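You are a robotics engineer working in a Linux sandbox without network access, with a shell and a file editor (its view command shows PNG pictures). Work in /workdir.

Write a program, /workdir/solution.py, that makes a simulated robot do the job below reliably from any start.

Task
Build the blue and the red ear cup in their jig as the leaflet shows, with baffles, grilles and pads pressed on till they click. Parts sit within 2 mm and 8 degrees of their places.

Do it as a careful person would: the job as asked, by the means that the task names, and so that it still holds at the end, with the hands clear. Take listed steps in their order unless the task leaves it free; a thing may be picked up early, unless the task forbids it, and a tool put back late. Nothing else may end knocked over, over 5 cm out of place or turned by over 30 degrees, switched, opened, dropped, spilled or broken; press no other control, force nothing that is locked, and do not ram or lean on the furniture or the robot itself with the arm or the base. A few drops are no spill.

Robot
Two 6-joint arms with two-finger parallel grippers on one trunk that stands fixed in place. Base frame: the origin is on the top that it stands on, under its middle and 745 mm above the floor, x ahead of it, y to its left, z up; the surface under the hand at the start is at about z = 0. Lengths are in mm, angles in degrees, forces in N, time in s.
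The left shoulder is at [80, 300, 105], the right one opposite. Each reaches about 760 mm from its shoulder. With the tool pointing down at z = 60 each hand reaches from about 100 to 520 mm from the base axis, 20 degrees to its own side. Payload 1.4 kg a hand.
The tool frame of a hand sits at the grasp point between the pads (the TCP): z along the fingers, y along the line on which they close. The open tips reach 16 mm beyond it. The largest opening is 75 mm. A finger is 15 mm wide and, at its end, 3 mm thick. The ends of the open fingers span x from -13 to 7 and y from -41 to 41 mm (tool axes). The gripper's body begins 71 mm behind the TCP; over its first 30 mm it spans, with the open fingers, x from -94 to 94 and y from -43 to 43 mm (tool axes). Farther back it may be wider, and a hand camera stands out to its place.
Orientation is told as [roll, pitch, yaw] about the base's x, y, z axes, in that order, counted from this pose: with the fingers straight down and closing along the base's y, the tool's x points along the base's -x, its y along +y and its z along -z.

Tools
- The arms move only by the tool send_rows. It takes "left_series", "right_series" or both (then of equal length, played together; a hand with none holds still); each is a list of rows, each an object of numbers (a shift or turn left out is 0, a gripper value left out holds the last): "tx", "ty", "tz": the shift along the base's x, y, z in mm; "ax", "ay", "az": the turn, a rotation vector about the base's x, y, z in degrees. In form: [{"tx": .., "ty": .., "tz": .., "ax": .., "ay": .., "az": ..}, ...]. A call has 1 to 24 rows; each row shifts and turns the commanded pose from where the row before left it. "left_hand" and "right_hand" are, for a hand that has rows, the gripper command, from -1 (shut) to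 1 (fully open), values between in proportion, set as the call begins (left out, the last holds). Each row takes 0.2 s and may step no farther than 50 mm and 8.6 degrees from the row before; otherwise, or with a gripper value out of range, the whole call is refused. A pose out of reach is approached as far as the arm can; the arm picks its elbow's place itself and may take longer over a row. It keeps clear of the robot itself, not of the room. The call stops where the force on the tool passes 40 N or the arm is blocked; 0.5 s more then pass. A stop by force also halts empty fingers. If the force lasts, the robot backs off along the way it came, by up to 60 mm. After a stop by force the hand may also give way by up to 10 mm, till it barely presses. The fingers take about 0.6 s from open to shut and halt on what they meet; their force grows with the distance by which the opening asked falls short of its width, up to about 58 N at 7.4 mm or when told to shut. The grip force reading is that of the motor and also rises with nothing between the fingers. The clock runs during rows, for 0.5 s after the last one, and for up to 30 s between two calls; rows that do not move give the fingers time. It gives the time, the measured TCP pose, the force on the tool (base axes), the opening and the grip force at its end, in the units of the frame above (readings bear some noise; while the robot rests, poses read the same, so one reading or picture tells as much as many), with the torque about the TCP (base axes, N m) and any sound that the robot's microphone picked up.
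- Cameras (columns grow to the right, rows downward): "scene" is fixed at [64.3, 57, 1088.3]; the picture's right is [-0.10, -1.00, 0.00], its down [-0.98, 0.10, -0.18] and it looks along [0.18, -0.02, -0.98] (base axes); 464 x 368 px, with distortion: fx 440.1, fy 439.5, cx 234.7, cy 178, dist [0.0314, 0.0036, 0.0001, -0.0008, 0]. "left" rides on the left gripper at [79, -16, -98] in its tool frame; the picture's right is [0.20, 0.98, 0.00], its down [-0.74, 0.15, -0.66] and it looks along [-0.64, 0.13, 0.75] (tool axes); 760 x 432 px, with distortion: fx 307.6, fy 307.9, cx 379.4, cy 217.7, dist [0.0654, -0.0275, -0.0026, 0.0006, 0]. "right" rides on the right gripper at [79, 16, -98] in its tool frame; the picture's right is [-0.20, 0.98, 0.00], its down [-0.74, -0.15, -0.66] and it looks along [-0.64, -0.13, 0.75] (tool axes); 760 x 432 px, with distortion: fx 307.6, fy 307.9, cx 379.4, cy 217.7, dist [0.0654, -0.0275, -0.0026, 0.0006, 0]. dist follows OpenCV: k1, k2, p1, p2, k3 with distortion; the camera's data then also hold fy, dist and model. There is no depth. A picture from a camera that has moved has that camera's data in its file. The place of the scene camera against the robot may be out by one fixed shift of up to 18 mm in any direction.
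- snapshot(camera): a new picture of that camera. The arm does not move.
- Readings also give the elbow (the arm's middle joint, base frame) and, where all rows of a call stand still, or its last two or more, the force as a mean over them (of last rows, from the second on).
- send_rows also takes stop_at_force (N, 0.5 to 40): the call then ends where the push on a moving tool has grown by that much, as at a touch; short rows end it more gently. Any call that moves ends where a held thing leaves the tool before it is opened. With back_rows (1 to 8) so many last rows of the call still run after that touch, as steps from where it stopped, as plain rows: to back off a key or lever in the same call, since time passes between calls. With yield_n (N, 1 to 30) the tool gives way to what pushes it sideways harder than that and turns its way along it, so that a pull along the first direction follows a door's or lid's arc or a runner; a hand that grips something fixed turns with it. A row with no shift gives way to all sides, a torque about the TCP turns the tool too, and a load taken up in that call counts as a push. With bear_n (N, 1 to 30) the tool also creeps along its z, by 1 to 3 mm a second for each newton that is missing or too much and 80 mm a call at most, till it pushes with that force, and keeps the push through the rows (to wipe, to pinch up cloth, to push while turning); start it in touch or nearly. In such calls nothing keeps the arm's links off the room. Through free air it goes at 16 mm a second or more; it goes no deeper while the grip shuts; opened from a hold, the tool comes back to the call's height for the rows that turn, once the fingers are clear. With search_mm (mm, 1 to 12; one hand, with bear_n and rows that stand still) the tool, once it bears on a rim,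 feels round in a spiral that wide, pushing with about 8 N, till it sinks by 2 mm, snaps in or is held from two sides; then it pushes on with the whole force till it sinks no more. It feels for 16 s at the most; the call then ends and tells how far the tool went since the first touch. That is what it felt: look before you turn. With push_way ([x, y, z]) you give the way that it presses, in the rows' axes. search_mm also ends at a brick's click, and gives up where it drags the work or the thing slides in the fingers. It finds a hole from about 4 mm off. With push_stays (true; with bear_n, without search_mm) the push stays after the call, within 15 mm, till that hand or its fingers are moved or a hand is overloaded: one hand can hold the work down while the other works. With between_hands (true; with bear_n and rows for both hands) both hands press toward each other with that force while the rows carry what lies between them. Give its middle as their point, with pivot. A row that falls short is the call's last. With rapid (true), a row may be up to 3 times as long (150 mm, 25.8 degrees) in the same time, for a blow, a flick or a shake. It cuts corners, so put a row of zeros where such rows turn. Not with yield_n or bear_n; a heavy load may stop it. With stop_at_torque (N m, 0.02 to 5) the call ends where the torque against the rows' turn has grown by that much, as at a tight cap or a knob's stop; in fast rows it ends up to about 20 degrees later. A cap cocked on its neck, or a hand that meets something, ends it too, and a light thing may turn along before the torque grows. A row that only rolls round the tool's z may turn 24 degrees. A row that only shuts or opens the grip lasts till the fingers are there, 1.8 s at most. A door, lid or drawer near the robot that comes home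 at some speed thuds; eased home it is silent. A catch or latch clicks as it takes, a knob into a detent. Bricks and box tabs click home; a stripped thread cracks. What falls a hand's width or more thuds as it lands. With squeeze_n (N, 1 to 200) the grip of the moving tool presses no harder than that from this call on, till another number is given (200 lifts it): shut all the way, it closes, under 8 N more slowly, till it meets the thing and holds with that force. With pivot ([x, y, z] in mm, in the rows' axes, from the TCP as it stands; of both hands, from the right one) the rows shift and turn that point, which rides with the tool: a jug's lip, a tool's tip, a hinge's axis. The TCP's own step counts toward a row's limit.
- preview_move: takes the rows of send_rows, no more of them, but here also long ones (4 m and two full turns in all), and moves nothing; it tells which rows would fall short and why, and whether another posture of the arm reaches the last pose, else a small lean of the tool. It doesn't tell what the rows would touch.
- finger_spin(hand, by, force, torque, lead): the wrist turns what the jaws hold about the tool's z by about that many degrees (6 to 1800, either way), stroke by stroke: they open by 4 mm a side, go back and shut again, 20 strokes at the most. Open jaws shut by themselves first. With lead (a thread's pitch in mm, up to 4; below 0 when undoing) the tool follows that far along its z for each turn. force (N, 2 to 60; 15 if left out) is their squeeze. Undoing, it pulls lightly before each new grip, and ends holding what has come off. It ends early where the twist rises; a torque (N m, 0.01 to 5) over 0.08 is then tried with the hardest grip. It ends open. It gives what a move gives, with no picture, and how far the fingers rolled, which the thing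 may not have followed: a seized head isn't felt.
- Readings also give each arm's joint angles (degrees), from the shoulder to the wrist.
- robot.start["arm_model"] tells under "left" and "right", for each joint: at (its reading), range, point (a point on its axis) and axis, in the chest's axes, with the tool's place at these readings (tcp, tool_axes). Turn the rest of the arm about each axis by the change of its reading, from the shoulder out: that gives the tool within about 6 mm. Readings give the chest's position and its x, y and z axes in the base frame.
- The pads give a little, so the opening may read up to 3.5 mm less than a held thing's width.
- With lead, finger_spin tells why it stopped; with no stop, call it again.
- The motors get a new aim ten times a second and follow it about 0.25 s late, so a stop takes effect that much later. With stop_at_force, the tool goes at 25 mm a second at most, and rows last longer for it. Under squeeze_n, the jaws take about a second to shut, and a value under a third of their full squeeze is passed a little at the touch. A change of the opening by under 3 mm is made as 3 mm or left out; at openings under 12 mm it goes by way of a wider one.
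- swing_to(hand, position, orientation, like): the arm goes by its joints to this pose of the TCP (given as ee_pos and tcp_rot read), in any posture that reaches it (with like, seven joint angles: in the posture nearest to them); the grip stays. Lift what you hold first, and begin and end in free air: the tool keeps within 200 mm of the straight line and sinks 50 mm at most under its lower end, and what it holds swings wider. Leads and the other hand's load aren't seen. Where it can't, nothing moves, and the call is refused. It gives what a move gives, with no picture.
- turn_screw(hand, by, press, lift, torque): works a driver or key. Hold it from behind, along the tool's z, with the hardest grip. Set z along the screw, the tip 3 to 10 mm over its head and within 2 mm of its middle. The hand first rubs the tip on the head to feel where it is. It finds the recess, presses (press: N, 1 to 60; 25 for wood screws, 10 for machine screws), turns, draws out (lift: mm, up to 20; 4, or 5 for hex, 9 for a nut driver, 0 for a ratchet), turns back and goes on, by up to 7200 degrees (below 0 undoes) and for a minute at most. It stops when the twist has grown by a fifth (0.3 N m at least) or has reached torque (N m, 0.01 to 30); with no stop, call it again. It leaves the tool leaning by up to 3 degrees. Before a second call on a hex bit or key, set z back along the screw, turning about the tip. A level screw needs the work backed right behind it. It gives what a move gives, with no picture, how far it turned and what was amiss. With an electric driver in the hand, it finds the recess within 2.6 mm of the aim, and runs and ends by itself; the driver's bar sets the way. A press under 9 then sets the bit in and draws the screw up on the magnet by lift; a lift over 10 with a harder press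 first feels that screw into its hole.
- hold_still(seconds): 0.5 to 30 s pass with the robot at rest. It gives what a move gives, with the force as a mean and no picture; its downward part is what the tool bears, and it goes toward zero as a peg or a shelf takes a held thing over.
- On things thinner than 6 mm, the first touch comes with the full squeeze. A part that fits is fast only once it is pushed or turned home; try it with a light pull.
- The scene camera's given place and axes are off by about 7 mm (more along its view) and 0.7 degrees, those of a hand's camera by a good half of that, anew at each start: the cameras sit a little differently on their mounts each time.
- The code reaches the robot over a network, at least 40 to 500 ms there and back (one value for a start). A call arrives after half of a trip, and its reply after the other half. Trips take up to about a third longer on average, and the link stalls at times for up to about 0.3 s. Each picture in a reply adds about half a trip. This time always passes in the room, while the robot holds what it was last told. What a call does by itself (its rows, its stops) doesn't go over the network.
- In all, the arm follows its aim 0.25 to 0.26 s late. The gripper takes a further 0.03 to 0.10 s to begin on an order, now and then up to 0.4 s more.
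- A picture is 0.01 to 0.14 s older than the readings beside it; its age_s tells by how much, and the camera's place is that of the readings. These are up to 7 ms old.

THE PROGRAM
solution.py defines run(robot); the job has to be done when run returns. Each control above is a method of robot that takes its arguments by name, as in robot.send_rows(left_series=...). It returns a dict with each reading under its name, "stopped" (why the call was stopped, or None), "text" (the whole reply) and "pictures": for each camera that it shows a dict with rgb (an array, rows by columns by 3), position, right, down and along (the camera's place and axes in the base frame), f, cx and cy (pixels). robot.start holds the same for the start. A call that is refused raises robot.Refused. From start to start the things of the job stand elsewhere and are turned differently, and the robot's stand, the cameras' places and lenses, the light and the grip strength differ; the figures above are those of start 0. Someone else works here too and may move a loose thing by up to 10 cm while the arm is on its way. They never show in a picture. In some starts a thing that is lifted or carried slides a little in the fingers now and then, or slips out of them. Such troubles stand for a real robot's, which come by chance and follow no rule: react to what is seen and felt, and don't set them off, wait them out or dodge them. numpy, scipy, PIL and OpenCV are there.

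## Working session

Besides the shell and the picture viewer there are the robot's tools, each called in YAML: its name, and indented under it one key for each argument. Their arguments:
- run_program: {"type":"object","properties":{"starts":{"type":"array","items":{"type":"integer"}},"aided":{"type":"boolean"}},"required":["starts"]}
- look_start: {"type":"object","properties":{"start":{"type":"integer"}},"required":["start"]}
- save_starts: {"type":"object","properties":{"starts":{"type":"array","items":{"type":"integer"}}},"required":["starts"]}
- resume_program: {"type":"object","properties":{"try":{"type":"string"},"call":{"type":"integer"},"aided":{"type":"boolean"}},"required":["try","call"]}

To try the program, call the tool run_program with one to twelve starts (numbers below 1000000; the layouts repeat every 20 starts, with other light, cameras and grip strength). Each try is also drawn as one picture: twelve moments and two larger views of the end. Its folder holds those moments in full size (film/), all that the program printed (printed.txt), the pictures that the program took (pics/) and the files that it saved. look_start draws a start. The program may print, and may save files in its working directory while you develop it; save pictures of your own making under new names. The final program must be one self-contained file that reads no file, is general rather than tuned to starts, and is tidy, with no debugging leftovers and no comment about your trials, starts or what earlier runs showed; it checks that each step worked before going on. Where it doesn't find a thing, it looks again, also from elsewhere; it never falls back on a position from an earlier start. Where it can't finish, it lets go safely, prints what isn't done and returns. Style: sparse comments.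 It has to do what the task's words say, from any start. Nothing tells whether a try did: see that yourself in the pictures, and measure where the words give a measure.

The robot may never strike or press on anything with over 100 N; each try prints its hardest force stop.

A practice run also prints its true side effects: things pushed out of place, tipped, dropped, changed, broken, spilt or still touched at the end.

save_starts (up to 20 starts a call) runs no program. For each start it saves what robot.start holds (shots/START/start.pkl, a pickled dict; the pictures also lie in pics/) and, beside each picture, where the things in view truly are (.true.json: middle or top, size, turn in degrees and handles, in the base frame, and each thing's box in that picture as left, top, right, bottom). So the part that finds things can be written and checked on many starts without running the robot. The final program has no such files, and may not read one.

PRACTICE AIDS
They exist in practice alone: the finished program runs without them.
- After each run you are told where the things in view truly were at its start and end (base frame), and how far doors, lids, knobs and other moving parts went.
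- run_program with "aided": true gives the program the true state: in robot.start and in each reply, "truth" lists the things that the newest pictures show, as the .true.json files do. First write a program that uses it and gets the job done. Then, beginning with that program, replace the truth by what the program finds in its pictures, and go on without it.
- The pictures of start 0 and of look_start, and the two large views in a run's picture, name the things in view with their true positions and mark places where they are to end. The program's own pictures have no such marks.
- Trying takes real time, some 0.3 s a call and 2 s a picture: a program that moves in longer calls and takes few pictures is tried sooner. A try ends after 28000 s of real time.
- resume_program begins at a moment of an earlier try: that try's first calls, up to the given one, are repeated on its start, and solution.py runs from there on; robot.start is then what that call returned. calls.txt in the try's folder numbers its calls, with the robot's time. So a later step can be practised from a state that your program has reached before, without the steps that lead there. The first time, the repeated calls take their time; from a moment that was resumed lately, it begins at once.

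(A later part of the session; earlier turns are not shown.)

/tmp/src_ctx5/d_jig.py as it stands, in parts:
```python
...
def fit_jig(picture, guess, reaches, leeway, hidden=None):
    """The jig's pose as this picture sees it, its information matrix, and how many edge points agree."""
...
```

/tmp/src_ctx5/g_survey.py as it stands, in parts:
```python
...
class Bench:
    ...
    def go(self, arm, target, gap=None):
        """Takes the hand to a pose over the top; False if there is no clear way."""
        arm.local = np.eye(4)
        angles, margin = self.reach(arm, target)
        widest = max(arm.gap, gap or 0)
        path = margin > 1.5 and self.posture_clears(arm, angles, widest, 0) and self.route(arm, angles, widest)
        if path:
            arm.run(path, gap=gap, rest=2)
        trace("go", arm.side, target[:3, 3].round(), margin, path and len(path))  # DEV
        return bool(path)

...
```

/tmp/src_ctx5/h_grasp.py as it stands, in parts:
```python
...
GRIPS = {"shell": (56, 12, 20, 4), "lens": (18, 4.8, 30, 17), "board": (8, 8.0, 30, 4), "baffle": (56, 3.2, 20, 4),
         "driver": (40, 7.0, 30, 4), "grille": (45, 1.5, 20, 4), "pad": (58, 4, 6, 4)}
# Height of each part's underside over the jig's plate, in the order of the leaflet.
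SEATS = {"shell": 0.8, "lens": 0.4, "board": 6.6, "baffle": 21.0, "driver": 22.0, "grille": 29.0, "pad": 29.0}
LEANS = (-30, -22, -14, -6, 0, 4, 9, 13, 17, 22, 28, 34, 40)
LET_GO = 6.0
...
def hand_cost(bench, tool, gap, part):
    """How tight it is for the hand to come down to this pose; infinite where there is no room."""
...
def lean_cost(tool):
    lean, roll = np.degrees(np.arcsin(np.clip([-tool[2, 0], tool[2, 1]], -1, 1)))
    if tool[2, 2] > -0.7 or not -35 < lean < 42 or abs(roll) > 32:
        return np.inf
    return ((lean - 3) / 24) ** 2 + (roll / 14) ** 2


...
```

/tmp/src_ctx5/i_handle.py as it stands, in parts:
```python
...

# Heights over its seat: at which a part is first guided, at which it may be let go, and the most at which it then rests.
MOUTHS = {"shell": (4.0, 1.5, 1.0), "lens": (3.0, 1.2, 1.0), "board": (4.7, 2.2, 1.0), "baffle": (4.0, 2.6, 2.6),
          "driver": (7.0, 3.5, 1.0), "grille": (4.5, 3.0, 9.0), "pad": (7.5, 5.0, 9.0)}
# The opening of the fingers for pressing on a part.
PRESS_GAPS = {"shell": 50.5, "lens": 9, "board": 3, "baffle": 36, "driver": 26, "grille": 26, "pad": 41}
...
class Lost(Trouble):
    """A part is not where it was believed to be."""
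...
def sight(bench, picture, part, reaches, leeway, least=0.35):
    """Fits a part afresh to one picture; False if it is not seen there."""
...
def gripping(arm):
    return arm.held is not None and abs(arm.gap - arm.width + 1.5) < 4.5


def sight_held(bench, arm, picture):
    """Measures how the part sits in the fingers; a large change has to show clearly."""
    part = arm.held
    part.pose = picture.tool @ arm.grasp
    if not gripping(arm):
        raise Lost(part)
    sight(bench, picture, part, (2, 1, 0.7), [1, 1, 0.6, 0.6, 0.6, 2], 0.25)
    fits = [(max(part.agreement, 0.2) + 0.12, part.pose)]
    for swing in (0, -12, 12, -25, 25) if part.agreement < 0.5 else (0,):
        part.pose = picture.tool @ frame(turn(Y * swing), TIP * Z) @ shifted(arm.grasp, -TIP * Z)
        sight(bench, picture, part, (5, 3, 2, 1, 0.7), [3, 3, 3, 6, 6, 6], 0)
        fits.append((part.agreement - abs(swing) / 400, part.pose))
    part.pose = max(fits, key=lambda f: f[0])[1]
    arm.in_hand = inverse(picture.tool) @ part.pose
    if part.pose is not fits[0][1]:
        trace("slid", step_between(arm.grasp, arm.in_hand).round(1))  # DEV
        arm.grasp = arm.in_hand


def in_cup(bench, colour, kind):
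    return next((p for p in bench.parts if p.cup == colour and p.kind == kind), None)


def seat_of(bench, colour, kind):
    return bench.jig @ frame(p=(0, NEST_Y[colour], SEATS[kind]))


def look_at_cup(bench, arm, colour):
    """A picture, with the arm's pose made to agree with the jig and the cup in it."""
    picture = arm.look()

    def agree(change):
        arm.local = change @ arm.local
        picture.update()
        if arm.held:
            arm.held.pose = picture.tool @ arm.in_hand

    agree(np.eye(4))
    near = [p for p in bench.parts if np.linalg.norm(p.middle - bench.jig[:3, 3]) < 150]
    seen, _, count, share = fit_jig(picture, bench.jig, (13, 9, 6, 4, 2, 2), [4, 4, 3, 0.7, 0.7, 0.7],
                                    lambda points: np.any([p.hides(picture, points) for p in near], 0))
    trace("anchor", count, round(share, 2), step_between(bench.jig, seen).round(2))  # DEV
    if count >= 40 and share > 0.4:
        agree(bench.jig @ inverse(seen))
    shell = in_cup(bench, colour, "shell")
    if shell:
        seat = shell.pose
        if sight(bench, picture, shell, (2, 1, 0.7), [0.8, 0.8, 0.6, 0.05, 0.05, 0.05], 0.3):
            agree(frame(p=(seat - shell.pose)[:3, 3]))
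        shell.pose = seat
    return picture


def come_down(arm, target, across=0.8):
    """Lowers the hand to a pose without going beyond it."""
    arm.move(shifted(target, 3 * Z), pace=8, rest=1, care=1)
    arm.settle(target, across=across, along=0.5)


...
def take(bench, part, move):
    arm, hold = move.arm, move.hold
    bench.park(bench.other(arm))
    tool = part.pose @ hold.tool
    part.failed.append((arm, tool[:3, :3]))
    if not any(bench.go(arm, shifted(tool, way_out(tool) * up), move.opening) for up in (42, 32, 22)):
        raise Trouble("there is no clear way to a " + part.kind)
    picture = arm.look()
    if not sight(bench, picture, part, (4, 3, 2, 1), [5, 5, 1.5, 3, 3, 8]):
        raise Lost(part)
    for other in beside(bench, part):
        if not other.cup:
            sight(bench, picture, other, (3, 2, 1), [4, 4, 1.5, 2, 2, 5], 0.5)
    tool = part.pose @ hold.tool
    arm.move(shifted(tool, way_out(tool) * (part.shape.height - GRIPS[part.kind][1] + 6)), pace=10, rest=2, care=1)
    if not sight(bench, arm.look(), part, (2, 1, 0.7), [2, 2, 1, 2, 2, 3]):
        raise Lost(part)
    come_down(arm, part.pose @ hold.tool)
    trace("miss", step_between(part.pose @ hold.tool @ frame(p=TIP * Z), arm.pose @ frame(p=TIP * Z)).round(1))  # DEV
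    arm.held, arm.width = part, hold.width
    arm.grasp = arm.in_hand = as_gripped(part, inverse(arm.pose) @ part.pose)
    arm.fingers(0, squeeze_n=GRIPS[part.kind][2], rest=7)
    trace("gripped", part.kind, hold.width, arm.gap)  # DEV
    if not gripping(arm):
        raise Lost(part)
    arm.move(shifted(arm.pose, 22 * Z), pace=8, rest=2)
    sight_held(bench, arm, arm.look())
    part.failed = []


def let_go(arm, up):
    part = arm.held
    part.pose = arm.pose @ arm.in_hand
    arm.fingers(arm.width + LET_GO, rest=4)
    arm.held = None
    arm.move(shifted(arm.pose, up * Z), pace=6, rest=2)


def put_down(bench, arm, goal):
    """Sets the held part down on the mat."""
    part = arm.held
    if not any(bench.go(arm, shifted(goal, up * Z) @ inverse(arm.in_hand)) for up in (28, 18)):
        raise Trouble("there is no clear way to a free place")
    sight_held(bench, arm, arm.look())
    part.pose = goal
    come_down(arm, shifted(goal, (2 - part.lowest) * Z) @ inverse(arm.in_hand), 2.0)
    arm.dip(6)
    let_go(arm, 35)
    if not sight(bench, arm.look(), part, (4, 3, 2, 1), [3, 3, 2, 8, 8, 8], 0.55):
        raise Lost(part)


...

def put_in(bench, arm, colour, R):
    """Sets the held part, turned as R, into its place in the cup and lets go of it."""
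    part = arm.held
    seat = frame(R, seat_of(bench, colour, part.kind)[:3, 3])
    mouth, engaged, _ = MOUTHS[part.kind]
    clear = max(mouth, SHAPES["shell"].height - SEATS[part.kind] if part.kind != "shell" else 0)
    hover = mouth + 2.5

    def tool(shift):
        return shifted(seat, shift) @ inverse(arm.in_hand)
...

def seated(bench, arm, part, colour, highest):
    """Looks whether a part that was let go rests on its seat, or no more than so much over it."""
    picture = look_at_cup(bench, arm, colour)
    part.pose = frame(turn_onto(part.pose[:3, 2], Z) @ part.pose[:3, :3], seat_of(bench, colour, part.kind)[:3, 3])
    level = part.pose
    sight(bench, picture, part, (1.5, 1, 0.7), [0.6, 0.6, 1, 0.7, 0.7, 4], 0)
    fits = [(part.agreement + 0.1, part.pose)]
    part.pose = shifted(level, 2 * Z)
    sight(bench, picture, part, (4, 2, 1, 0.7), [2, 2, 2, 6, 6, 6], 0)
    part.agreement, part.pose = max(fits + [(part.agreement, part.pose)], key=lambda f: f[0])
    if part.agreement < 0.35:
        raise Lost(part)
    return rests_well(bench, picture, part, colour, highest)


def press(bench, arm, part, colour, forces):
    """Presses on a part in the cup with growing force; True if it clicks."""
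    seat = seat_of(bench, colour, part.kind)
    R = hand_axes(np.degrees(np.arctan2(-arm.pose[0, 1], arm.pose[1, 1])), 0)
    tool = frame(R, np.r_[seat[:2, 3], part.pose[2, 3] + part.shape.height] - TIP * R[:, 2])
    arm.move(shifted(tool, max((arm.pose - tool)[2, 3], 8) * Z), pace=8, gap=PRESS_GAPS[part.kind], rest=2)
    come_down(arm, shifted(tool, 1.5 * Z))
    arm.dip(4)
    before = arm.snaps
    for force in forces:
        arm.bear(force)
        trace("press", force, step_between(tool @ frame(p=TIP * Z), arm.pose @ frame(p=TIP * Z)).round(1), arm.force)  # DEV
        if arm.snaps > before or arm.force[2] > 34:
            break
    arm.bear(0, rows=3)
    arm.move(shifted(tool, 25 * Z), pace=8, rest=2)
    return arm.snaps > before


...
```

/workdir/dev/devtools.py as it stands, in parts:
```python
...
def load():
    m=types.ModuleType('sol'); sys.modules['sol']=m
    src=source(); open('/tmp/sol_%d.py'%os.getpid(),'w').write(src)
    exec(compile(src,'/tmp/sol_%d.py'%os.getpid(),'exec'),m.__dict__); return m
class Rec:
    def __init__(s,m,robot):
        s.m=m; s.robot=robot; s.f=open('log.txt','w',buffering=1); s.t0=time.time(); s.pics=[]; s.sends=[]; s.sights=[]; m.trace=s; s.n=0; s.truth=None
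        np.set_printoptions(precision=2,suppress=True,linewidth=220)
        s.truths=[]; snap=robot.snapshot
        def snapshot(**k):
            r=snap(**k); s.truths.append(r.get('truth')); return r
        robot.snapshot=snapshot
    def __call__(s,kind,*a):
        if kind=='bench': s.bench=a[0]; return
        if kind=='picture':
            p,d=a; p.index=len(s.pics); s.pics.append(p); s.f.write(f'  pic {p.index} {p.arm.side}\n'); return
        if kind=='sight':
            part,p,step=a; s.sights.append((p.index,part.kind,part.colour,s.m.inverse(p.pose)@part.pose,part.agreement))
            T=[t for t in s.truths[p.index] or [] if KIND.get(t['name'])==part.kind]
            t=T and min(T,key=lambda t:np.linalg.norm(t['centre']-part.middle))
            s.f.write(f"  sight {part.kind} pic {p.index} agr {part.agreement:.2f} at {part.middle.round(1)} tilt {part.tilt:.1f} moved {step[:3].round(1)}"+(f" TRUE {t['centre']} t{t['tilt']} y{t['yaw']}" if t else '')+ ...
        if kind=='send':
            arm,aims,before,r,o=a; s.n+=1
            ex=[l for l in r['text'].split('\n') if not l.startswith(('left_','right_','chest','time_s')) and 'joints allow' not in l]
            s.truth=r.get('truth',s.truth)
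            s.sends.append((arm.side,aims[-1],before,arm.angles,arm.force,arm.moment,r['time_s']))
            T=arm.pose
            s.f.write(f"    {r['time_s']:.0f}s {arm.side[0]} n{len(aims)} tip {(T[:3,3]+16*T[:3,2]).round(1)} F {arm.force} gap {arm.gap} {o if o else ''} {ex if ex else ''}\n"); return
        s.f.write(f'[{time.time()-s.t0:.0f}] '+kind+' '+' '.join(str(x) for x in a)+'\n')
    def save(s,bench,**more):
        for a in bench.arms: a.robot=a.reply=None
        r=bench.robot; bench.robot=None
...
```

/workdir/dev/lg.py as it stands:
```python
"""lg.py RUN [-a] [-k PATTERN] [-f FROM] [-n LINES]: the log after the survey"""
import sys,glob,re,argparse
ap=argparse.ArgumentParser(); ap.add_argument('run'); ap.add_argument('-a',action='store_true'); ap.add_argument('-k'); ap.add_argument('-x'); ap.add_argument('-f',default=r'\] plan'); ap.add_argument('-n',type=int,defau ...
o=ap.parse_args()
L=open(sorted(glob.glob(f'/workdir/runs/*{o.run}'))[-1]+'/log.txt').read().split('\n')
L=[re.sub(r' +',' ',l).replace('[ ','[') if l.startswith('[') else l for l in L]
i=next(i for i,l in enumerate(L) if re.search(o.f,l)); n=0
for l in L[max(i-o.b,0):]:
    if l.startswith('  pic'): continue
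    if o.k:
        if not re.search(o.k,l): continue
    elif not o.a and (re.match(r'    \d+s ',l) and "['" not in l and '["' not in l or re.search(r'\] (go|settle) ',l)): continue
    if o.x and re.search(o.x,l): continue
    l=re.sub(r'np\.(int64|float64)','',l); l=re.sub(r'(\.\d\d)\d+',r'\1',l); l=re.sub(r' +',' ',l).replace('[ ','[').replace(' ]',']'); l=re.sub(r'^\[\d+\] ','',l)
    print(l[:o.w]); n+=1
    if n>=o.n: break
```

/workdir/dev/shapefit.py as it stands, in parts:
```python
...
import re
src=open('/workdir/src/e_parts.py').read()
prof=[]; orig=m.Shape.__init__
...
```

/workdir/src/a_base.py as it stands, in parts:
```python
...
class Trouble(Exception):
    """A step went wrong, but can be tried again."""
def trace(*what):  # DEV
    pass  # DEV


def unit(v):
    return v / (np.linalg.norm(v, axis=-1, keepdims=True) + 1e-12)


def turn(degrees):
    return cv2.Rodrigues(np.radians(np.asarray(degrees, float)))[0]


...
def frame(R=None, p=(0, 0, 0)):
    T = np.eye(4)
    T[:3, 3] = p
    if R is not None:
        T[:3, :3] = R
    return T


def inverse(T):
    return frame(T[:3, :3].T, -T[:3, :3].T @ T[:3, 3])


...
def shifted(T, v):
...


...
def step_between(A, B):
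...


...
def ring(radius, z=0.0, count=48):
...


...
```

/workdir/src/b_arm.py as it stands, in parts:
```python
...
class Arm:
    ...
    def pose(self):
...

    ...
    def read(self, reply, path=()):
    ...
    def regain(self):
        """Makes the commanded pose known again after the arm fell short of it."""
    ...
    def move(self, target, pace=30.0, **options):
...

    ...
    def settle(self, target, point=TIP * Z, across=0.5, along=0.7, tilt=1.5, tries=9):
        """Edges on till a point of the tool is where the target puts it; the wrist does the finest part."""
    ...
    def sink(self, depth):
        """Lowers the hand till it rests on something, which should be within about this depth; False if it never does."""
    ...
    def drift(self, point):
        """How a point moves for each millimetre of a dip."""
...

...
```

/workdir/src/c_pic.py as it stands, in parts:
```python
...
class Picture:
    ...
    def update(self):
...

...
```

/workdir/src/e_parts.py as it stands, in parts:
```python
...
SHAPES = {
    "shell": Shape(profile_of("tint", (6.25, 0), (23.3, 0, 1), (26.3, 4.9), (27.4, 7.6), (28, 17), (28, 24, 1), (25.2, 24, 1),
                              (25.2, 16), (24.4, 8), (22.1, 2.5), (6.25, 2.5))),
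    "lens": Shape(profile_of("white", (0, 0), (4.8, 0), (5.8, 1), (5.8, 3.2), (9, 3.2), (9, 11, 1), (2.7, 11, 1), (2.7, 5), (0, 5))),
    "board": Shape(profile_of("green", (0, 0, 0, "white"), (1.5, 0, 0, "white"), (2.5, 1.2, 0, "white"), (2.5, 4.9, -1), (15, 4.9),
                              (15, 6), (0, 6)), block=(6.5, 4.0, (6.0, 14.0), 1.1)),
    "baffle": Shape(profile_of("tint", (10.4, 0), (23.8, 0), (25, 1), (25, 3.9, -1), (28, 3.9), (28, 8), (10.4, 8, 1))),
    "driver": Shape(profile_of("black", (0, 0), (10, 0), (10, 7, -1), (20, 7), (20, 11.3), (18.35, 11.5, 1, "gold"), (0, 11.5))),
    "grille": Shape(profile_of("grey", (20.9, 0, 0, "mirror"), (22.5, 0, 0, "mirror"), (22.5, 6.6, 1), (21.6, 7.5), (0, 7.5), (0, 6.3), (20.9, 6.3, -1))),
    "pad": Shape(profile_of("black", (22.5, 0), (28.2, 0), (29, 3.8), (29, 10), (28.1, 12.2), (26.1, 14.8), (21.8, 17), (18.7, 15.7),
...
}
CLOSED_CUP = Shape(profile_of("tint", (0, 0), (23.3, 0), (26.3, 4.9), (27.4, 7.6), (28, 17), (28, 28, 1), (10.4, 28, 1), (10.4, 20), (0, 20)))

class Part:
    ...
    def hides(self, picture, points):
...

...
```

```bash
cd /workdir; python - <<'E'
p='src/e_parts.py'; s=open(p).read()
s=s.replace('(22.5, 6.6, 1), (21.6, 7.5)','(22.5, 6.8, 1), (21.9, 7.5)')
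s=s.replace('(20, 7), (20, 11.3), (18.35, 11.5, 1, "gold"), (0, 11.5)','(20, 7), (20, 11.5), (18.3, 12.1, 1, "gold"), (0, 12.1)')
s=s.replace('(28, 17), (28, 24, 1), (25.2, 24, 1)','(28, 17), (28, 24.2, 1), (25.2, 24.2, 1)')
s=s.replace('(28, 28, 1), (10.4, 28, 1), (10.4, 20), (0, 20)','(28, 28.3, 1), (10.4, 28.3, 1), (10.4, 20), (0, 20)')
open(p,'w').write(s)

p='src/h_grasp.py'; s=open(p).read()
s=s.replace('"shell": 0.8, "lens": 0.4, "board": 6.6, "baffle": 21.0, "driver": 22.0, "grille": 29.0, "pad": 29.0','"shell": 0.6, "lens": 0.2, "board": 6.3, "baffle": 20.9, "driver": 21.9, "grille": 28.9, "pad": 28.9')
s=s.replace('"grille": (45, 1.5, 20, 4)','"grille": (45, 1.5, 30, 4)')
open(p,'w').write(s)

p='src/i_handle.py'; s=open(p).read()
a=s.index('# Heights over its seat'); b=s.index('# The opening of the fingers')
s=s[:a]+'''# Heights over its seat: at which a part meets the rim that guides it, at which it may be let go, and the most at which it then rests.
MOUTHS = {"shell": (4.0, 1.8, 1.0), "lens": (2.9, 1.5, 1.0), "board": (4.9, 2.4, 1.0), "baffle": (3.9, 2.7, 2.4),
          "driver": (7.0, 3.5, 1.0), "grille": (4.5, 2.5, 1.6), "pad": (7.5, 4.8, 2.4)}
# To feel that rim: how far aside the part is set on it, and the radius of the edge that touches (below 0: it goes round the rim).
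FEELERS = {"lens": (4.0, 4.8), "board": (5.5, 1.5), "driver": (4.0, 10.0), "grille": (3.0, -20.9)}
# Where to try, in steps along and across the view, till a part drops in.
TRIES = [(0, 0), (0, 0), (-1, 0), (1, 0), (0, 0), (0, 1), (0, -1), (-2, 0), (2, 0), (0, 0), (-1, 1), (1, -1), (1, 1), (-1, -1)]
HOVER = 2.2
'''+s[b:]
a=s.index('def sight_held'); b=s.index('def in_cup')
s=s[:a]+'''def sight_held(bench, arm, picture, afresh=True):
    """Measures how the part sits in the fingers, afresh or only if it has slid; True if it has."""
    part = arm.held
    believed = part.pose = picture.tool @ arm.in_hand
    if not gripping(arm):
        raise Lost(part)
    middle = part.middle
    sight(bench, picture, part, (2, 1, 0.7), [1, 1, 0.8, 0.7, 0.7, 2], 0.25)
    fits = [(max(part.agreement, 0.3) + 0.13, part.pose)]
    for swing, slide in [(0, 0)] + [(0, 4), (-12, 0), (12, 0), (-25, 0), (25, 0), (0, 8)] * (part.agreement < 0.5):
        part.pose = picture.tool @ frame(turn(Y * swing), (TIP + slide) * Z) @ shifted(arm.in_hand, -TIP * Z)
        sight(bench, picture, part, (5, 3, 2, 1, 0.7), [3, 3, 3, 6, 6, 6], 0)
        fits.append((part.agreement - abs(swing) / 400, part.pose))
    part.pose = max(fits, key=lambda f: f[0])[1]
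    slid = (np.linalg.norm(np.cross(part.middle - middle, unit(middle - picture.pose[:3, 3]))) > 0.6
            or np.linalg.norm(step_between(believed, part.pose)[3:]) > 2.5)
    trace("slid" if slid else "held", step_between(arm.in_hand, inverse(picture.tool) @ part.pose).round(1), np.round([f[0] for f in fits], 2))  # DEV
    if afresh or slid:
        arm.in_hand = inverse(picture.tool) @ part.pose
    part.pose = picture.tool @ arm.in_hand
    return slid


'''+s[b:]
a=s.index('def look_at_cup'); b=s.index('def come_down')
s=s[:a]+'''def look_at_cup(bench, arm, colour, afresh=True):
    """A picture, with the arm's pose made to agree with the jig and the cup in it."""
    picture, shell = arm.look(), in_cup(bench, colour, "shell")

    def agree(change):
        arm.local = change @ arm.local
        picture.update()
        if arm.held:
            arm.held.pose = picture.tool @ arm.in_hand

    agree(np.eye(4))
    if afresh or not shell:
        near = [p for p in bench.parts if np.linalg.norm(p.middle - bench.jig[:3, 3]) < 150]
        seen, _, count, share = fit_jig(picture, bench.jig, (13, 9, 6, 4, 2, 2), [4, 4, 3, 0.7, 0.7, 0.7],
                                        lambda points: np.any([p.hides(picture, points) for p in near], 0))
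        trace("anchor", count, round(share, 2), step_between(bench.jig, seen).round(2))  # DEV
        if count >= 40 and share > 0.4:
            agree(bench.jig @ inverse(seen))
    if shell:
        seat = shell.pose
        if sight(bench, picture, shell, (2, 1, 0.7), ([0.8, 0.8, 0.6] if afresh else [0.3, 0.3, 0.15]) + [0.05] * 3, 0.3):
            agree(frame(p=(seat - shell.pose)[:3, 3]))
        shell.pose = seat
    return picture


'''+s[b:]
s=s.replace('arm.grasp = arm.in_hand = as_gripped','arm.in_hand = as_gripped')
s=s.replace('''    arm.dip(6)
    let_go''','''    arm.sink(4)
    let_go''')
s=s.replace('''    arm.dip(4)
    before = arm.snaps''','''    arm.sink(2)
    before = arm.snaps''')
a=s.index('def put_in'); b=s.index('def seated')
s=s[:a]+'''class Insertion:
    """Sets the held part, turned as R, into its place in the cup."""

    def __init__(self, bench, arm, colour, R):
        self.bench, self.arm, self.colour, self.part = bench, arm, colour, arm.held
        self.seat = frame(R, seat_of(bench, colour, self.part.kind)[:3, 3])
        self.mouth, self.engaged, _ = MOUTHS[self.part.kind]
        self.clear = max(self.mouth, SHAPES["shell"].height - SEATS[self.part.kind] if self.part.kind != "shell" else 0)
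        self.ray, self.felt = None, False

    def tool(self, shift):
        return shifted(self.seat, shift) @ inverse(self.arm.in_hand)

    @property
    def height(self):
        return (self.arm.pose @ self.arm.in_hand - self.seat)[2, 3]

    def look(self, afresh=False):
        picture = look_at_cup(self.bench, self.arm, self.colour, afresh)
        if sight_held(self.bench, self.arm, picture, afresh):
            self.felt = False
        self.ray = unit(self.part.middle - picture.pose[:3, 3])
        return picture

    def hover(self, shift, across):
        target = self.tool(shift)
        if np.linalg.norm((target - self.arm.pose)[:3, 3]) > 3.5:
            self.arm.move(target, pace=5, rest=1, care=1)
        self.arm.settle(target, self.arm.in_hand[:3, 3], across, 1.0, 1.2)

    def lift(self):
        self.arm.move(shifted(self.arm.pose, (self.mouth + HOVER - self.height) * Z), pace=3, rest=2)

    def approach(self):
        bench, arm = self.bench, self.arm
        if not any(bench.go(arm, self.tool((self.clear + up) * Z)) for up in (22, 14)):
            raise Trouble("there is no clear way to the %s cup" % self.colour)
        self.look(True)
        if hand_cost(bench, self.tool(0 * Z), arm.width + LET_GO - 2, self.part) + lean_cost(self.tool(0 * Z)) == np.inf:
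            raise Trouble("a %s sits badly in the fingers" % self.part.kind)
        self.hover((self.clear + 5) * Z, 1.0)
        self.look(True)

    def feel(self):
        """Rests the part on the rim, whose height tells how far from the camera it is."""
        arm, (aside, radius) = self.arm, FEELERS[self.part.kind]
        side = min((way * unit(np.cross(self.ray, Z)) for way in (1, -1)),
                   key=lambda side: hand_cost(self.bench, self.tool(aside * side + self.mouth * Z), arm.width, self.part))
        self.hover(aside * side + (self.mouth + HOVER + 1) * Z, 0.8)
        arm.sink(HOVER + 1)
        self.look()
        edge = ring(abs(radius)) @ self.part.pose[:3, :3].T
        above = self.height + edge[edge @ side * radius > 0, 2].min() - self.mouth
        trace("felt", round(above, 2), round(self.part.tilt, 1), (self.part.pose - self.seat)[:3, 3].round(1), self.ray.round(2))  # DEV
        if abs(above) < 3.5:
            arm.in_hand = shifted(arm.in_hand, -above / self.ray[2] * self.ray @ arm.pose[:3, :3])
            self.felt = True
        self.lift()

    def line_up(self, offset):
        for _ in range(4):
            way = self.arm.drift(self.seat[:3, 3] + self.mouth * Z)
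            self.hover(offset + self.mouth * Z - HOVER * way, 0.3)
            self.look()
            miss = (self.part.pose - self.seat)[:3, 3] + way * (self.height - self.mouth) - self.mouth * Z - offset
            trace("aim", offset.round(1), miss.round(2), round(self.height, 2), round(self.part.tilt, 1))  # DEV
            if np.linalg.norm(miss) < 0.45 and self.part.tilt < 2.5:
                break

    def run(self):
        """Lets go of the part once it has dropped past the rim."""
        self.approach()
        for count, (along, across) in enumerate(TRIES):
            if self.part.kind in FEELERS and (not self.felt or count % 5 == 4):
                self.feel()
            ahead = unit(self.ray * [1, 1, 0])
            self.line_up(0.6 * (along * ahead + across * np.cross(Z, ahead)))
            self.arm.sink(self.height)
            self.look()
            trace("sunk", self.part.kind, count, (self.part.pose - self.seat)[:3, 3].round(2), round(self.part.tilt, 1))  # DEV
            if self.height < self.engaged and np.linalg.norm((self.part.pose - self.seat)[:2, 3]) < 3:
                return let_go(self.arm, self.clear + 16)
            self.lift()
        raise Trouble("a %s does not go into the %s cup" % (self.part.kind, self.colour))


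'''+s[b:]
s=s.replace("    put_in(bench, arm, colour, R)\n","    Insertion(bench, arm, colour, R).run()\n")
open(p,'w').write(s)

p='src/g_survey.py'; s=open(p).read()
s=s.replace('''        arm.local = np.eye(4)
        angles, margin''','''        if any(each.unsure for each in self.arms):
            for each in self.arms:
                each.regain()
        arm.local = np.eye(4)
        angles, margin''')
open(p,'w').write(s)

p='dev/devtools.py'; s=open(p).read()
s=s.replace("""        s.f.write(f'[{time.time()-s.t0:.0f}] '+kind+' '+' '.join(str(x) for x in a)+'\\n')
""","""        if kind=='clear': return
        s.f.write(f'[{time.time()-s.t0:.0f}] '+kind+' '+' '.join(str(x) for x in a)+'\\n')
        s.troubles+=kind=='TROUBLE'
        if s.troubles>=s.most or time.time()-s.t0>s.cap: raise SystemError('dev guard')
""").replace("s.n=0; s.truth=None","s.n=0; s.truth=None; s.troubles=0; s.most=5; s.cap=4000")
open(p,'w').write(s)
E
grep -n "grasp\b" src/*.py; cp dev/stub.py solution.py; python -c "
import sys; sys.path.insert(0,'dev'); import devtools as D; m=D.load()"
```

```text
(no output)
```

run_program:
  starts: [41,42,43,44]
  aided: true

```text
start 41: the program ran to its end; ended at 470 s after 664 calls; force stops 0; side effects: ec shell blue is still touched; picture: runs/024_start41/film.png
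truly, at the start (base frame, mm): cup shell middle [114.0, 128.0, 12.0], turned -61.0 degrees; lamp lens middle [507.0, 291.0, 5.0], turned -159.0 degrees; round lamp board middle [325.0, 165.0, 13.0], turned -112.0 degrees; speaker driver middle [201.0, 23.0, 6.0], turned 61.0 degrees; cup shell middle [286.0, -313.0, 18.0], turned 144.0 degrees; lamp lens middle [390.0, 46.0, 5.0], turned -127.0 degrees; round lamp board middle [395.0, -130.0, 7.0], turned -64.0 degrees; speaker driver middle [500.0, -406.0, 6.0], turned 22.0 degrees; baffle ring middle [399.0, 260.0, 18.0], turned -90.0 degrees; speaker grille middle [317.0, 265.0, 16.0], turned -90.0 degrees; ear pad middle [496.0, 220.0, 8.0], turned 117.0 degrees; baffle ring middle [399.0, -430.0, 18.0], turned -90.0 degrees; speaker grille middle [317.0, -435.0, 16.0], turned -90.0 degrees; ear pad middle [266.0, -219.0, 12.0], turned -58.0 degrees; leaflet middle [600.0, -89.0, 133.0], turned -93.0 degrees; small pad carton middle [657.0, 395.0, 50.0], turned -92.0 degrees
truly, at the end (base frame, mm): cup shell middle [179.0, 103.0, 34.0], turned -58.0 degrees; lamp lens middle [507.0, 291.0, 5.0], turned -159.0 degrees; round lamp board middle [325.0, 165.0, 13.0], turned -112.0 degrees; speaker driver middle [201.0, 23.0, 6.0], turned 61.0 degrees; cup shell middle [286.0, -313.0, 18.0], turned 144.0 degrees; lamp lens middle [390.0, 46.0, 5.0], turned -127.0 degrees; round lamp board middle [395.0, -130.0, 7.0], turned -64.0 degrees; speaker driver middle [500.0, -406.0, 6.0], turned 22.0 degrees; baffle ring middle [399.0, 260.0, 18.0], turned -90.0 degrees; ear pad middle [496.0, 220.0, 8.0], turned 117.0 degrees; baffle ring middle [399.0, -430.0, 18.0], turned -90.0 degrees; speaker grille middle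 [317.0, -435.0, 16.0], turned -90.0 degrees; ear pad middle [266.0, -219.0, 12.0], turned -58.0 degrees; leaflet middle [600.0, -89.0, 133.0], turned -93.0 degrees
Trying again: a shell is not where it was
EXC

start 42: the program ran to its end; ended at 233 s after 155 calls; force stops 0; side effects: ec shell blue is still touched; picture: runs/024_start42/film.png
truly, at the start (base frame, mm): cup shell middle [400.0, 428.0, 12.0], turned 16.0 degrees; lamp lens middle [465.0, -130.0, 5.0], turned 83.0 degrees; round lamp board middle [229.0, 399.0, 7.0], turned -12.0 degrees; speaker driver middle [437.0, 37.0, 6.0], turned -153.0 degrees; cup shell middle [171.0, -287.0, 12.0], turned -80.0 degrees; lamp lens middle [475.0, -212.0, 5.0], turned -151.0 degrees; round lamp board middle [468.0, -451.0, 7.0], turned -99.0 degrees; speaker driver middle [322.0, -133.0, 14.0], turned -149.0 degrees; baffle ring middle [399.0, 310.0, 18.0], turned -90.0 degrees; speaker grille middle [397.0, 181.0, 10.0], turned -92.0 degrees; ear pad middle [211.0, -23.0, 8.0], turned 59.0 degrees; baffle ring middle [399.0, -380.0, 18.0], turned -90.0 degrees; speaker grille middle [317.0, -385.0, 16.0], turned -90.0 degrees; ear pad middle [291.0, -229.0, 14.0], turned 126.0 degrees; small pad carton middle [657.0, 445.0, 50.0], turned -92.0 degrees; leaflet middle [611.0, -54.0, 133.0], turned -92.0 degrees
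truly, at the end (base frame, mm): cup shell middle [399.0, 428.0, 31.0], turned 16.0 degrees; lamp lens middle [465.0, -130.0, 5.0], turned 83.0 degrees; round lamp board middle [229.0, 399.0, 7.0], turned -12.0 degrees; speaker driver middle [437.0, 37.0, 6.0], turned -153.0 degrees; cup shell middle [171.0, -287.0, 12.0], turned -80.0 degrees; lamp lens middle [475.0, -212.0, 5.0], turned -151.0 degrees; round lamp board middle [468.0, -451.0, 7.0], turned -99.0 degrees; speaker driver middle [322.0, -133.0, 14.0], turned -149.0 degrees; baffle ring middle [399.0, 310.0, 18.0], turned -90.0 degrees; ear pad middle [211.0, -23.0, 8.0], turned 59.0 degrees; baffle ring middle [399.0, -380.0, 18.0], turned -90.0 degrees; speaker grille middle [317.0, -385.0, 16.0], turned -90.0 degrees; ear pad middle [291.0, -229.0, 14.0], turned 126.0 degrees; small pad carton middle [657.0, 445.0, 50.0], turned -92.0 degrees; small driver carton middle [657.0, -505.0, 50.0], turned -95.0 degrees
EXC

start 43: the program ran to its end; ended at 390 s after 1078 calls; force stops 0; side effects: ec shell blue is still touched; picture: runs/024_start43/film.png
truly, at the start (base frame, mm): cup shell middle [127.0, 149.0, 12.0], turned 44.0 degrees; lamp lens middle [392.0, 460.0, 5.0], turned 14.0 degrees; round lamp board middle [163.0, -17.0, 7.0], turned -100.0 degrees; speaker driver middle [415.0, 26.0, 6.0], turned 36.0 degrees; cup shell middle [440.0, -70.0, 12.0], turned -174.0 degrees; lamp lens middle [96.0, -122.0, 5.0], turned -168.0 degrees; round lamp board middle [448.0, -135.0, 7.0], turned -159.0 degrees; speaker driver middle [357.0, -67.0, 6.0], turned -108.0 degrees; baffle ring middle [399.0, 360.0, 18.0], turned -90.0 degrees; speaker grille middle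 [317.0, 365.0, 16.0], turned -90.0 degrees; ear pad middle [372.0, 249.0, 14.0], turned -155.0 degrees; baffle ring middle [400.0, -331.0, 18.0], turned -95.0 degrees; speaker grille middle [315.0, -267.0, 12.0], turned -84.0 degrees; ear pad middle [600.0, -214.0, 8.0], turned -29.0 degrees; leaflet middle [622.0, 74.0, 133.0], turned -94.0 degrees; small driver carton middle [657.0, -455.0, 50.0], turned -95.0 degrees
truly, at the end (base frame, mm): cup shell middle [75.0, 134.0, 35.0], turned 41.0 degrees; lamp lens middle [392.0, 460.0, 5.0], turned 14.0 degrees; round lamp board middle [163.0, -17.0, 7.0], turned -100.0 degrees; speaker driver middle [415.0, 26.0, 6.0], turned 36.0 degrees; cup shell middle [440.0, -70.0, 12.0], turned -174.0 degrees; lamp lens middle [96.0, -122.0, 5.0], turned -168.0 degrees; round lamp board middle [448.0, -135.0, 7.0], turned -159.0 degrees; speaker driver middle [357.0, -67.0, 6.0], turned -108.0 degrees; baffle ring middle [399.0, 360.0, 18.0], turned -90.0 degrees; speaker grille middle [317.0, 365.0, 16.0], turned -90.0 degrees; ear pad middle [372.0, 249.0, 14.0], turned -155.0 degrees; baffle ring middle [400.0, -331.0, 18.0], turned -95.0 degrees; speaker grille middle [315.0, -267.0, 12.0], turned -84.0 degrees; ear pad middle [600.0, -214.0, 8.0], turned -29.0 degrees; small driver carton middle [657.0, -455.0, 50.0], turned -95.0 degrees
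Trying again: there is no clear way to a shell
Trying again: a shell is not where it was
EXC

start 44: the program ran to its end; ended at 227 s after 155 calls; force stops 0; side effects: ec shell blue is still touched; picture: runs/024_start44/film.png
truly, at the start (base frame, mm): cup shell middle [419.0, 285.0, 18.0], turned -146.0 degrees; lamp lens middle [195.0, 476.0, 5.0], turned -136.0 degrees; round lamp board middle [359.0, 100.0, 7.0], turned 154.0 degrees; speaker driver middle [426.0, 79.0, 6.0], turned 145.0 degrees; cup shell middle [505.0, -350.0, 12.0], turned 104.0 degrees; lamp lens middle [273.0, -152.0, 11.0], turned 136.0 degrees; round lamp board middle [399.0, 3.0, 7.0], turned -69.0 degrees; speaker driver middle [360.0, -133.0, 12.0], turned 147.0 degrees; baffle ring middle [399.0, 411.0, 18.0], turned -87.0 degrees; speaker grille middle [317.0, 415.0, 16.0], turned -90.0 degrees; ear pad middle [424.0, 169.0, 8.0], turned -165.0 degrees; baffle ring middle [399.0, -280.0, 18.0], turned -90.0 degrees; speaker grille middle [347.0, -212.0, 10.0], turned -85.0 degrees; ear pad middle [174.0, -283.0, 8.0], turned -88.0 degrees; small driver carton middle [657.0, -405.0, 50.0], turned -95.0 degrees; leaflet middle [613.0, -43.0, 133.0], turned -86.0 degrees
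truly, at the end (base frame, mm): cup shell middle [420.0, 285.0, 40.0], turned -147.0 degrees; lamp lens middle [195.0, 476.0, 5.0], turned -136.0 degrees; cup shell middle [505.0, -350.0, 12.0], turned 104.0 degrees; lamp lens middle [273.0, -152.0, 11.0], turned 136.0 degrees; round lamp board middle [399.0, 3.0, 7.0], turned -69.0 degrees; speaker driver middle [360.0, -133.0, 12.0], turned 147.0 degrees; baffle ring middle [399.0, 411.0, 18.0], turned -87.0 degrees; speaker grille middle [317.0, 415.0, 16.0], turned -90.0 degrees; ear pad middle [424.0, 169.0, 8.0], turned -165.0 degrees; baffle ring middle [399.0, -280.0, 18.0], turned -90.0 degrees; speaker grille middle [347.0, -212.0, 10.0], turned -85.0 degrees; ear pad middle [174.0, -283.0, 8.0], turned -88.0 degrees; small pad carton middle [657.0, 545.0, 50.0], turned -92.0 degrees; leaflet middle [613.0, -43.0, 133.0], turned -86.0 degrees; small driver carton middle [657.0, -405.0, 50.0], turned -95.0 degrees
EXC
```

```bash
cd /workdir; tail -12 runs/024_start42/log.txt; for r in 41 43; do python dev/lg.py 024_start$r -f 'found' -x 'found|fit ' -k 'plan|TROUBLE|go |sight|lost' -n 24; done
```

```text
    ~~~~~~~^^^^^^^^^^^^^^^^^^^^^
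  File "/tmp/sol_5610.py", line 1982, in advance
    take(bench, part, move)
    ~~~~^^^^^^^^^^^^^^^^^^^
  File "/tmp/sol_5610.py", line 1695, in take
    sight_held(bench, arm, arm.look())
    ~~~~~~~~~~^^^^^^^^^^^^^^^^^^^^^^^^
  File "/tmp/sol_5610.py", line 1602, in sight_held
    for swing, slide in [(0, 0)] + [(0, 4), (-12, 0), (12, 0), (-25, 0), (25, 0), (0, 8)] * (part.agreement < 0.5):
                                   ~~~~~~~~~~~~~~~~~~~~~~~~~~~~~~~~~~~~~~~~~~~~~~~~~~~~~~~^~~~~~~~~~~~~~~~~~~~~~~~
TypeError: can't multiply sequence by non-int of type 'numpy.bool'

plan shell blue [114. 129. 12.] 1.6 ('left', (285), 4)
go left [114. 129. 70.] 31.52 12
 sight shell pic 44 agr 0.00 at [113.8 128.8 12.] tilt 0.4 moved [0. 0. 0.] TRUE [180.0, 101.0, 12.0] t0 y-58.0
TROUBLE a shell is not where it was
go left [120. 109. 150.] 11.53 2
go left [120. 109. 130.] 15.34 9
go left [120. 109. 130.] 15.72 False
go left [117. 119. 130.] 18.05 False
go left [117. 119. 130.] 20.80 False
go left [117. 119. 130.] 23.53 False
plan shell blue [182. 102. 13.] 1.5 ('left', (300), 4)
go left [181. 102. 71.] 33.74 7
 sight shell pic 47 agr 0.97 at [180. 102.4 13.4] tilt 0.4 moved [-1.8 0.7 0.5] TRUE [180.0, 101.0, 12.0] t0 y-58.0
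 sight driver pic 47 agr 0.77 at [201.4 23.3 5.8] tilt 0.6 moved [0.4 -0.6 -0.5] TRUE [201.0, 23.0, 6.0] t0 y61.0
 sight shell pic 48 agr 0.95 at [180.4 101.8 13.5] tilt 0.5 moved [0.4 -0.7 0.1] TRUE [180.0, 101.0, 12.0] t0 y-58.0
 sight shell pic 49 agr 0.84 at [179.4 103.3 34.8] tilt 0.3 moved [-0. 0.1 0.1] TRUE [179.0, 103.0, 34.0] t0 y-58.0
 sight_held(bench, arm, arm.look())
 File "/tmp/sol_5600.py", line 1602, in sight_held
plan shell blue [127. 150. 11.] 1.8 ('right', (75), 4)
go right [127. 150. 70.] 7.97 False
go right [127. 150. 60.] 10.95 False
go right [127. 150. 50.] 13.67 False
TROUBLE there is no clear way to a shell
plan shell blue [127. 150. 11.] 1.9 ('left', (300), 0)
go left [127. 151. 69.] 23.71 10
 sight shell pic 44 agr 0.04 at [127.2 150.2 11.5] tilt 0.2 moved [0.3 -0.2 0.] TRUE [76.0, 134.0, 12.0] t0 y41.0
TROUBLE a shell is not where it was
go left [142. 117. 150.] 6.56 3
go left [142. 117. 130.] 10.47 9
go left [142. 117. 130.] 10.48 17
plan shell blue [75. 135. 12.] 1.8 ('left', (270), 0)
go left [75. 135. 70.] 23.75 5
 sight shell pic 48 agr 0.98 at [75.3 135. 12.1] tilt 0.4 moved [0.3 -0.5 0.3] TRUE [76.0, 134.0, 12.0] t0 y41.0
 sight shell pic 49 agr 0.98 at [76.2 134.9 12.1] tilt 0.5 moved [0.8 -0.1 -0.] TRUE [76.0, 134.0, 12.0] t0 y41.0
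 sight shell pic 50 agr 0.77 at [75.8 135. 35.] tilt 0.8 moved [-0.1 0.6 0.2] TRUE [75.0, 134.0, 35.0] t1 y41.0
 sight_held(bench, arm, arm.look())
 File "/tmp/sol_5590.py", line 1602, in sight_held
```

```bash
cd /workdir; python - <<'E'
p='src/i_handle.py'; s=open(p).read()
s=s.replace('''    for swing, slide in [(0, 0)] + [(0, 4), (-12, 0), (12, 0), (-25, 0), (25, 0), (0, 8)] * (part.agreement < 0.5):
''','''    for swing, slide in SLIPS if part.agreement < 0.5 else SLIPS[:1]:
''')
s=s.replace('''HOVER = 2.2
''','''HOVER = 2.2
# Ways in which a part may have moved in the fingers: degrees about the grip, and millimetres toward the tips.
SLIPS = [(0, 0), (0, 4), (-12, 0), (12, 0), (-25, 0), (25, 0), (0, 8)]
''')
open(p,'w').write(s)
E
rm -rf runs/024_* runs/00*
```

```text
(no output)
```

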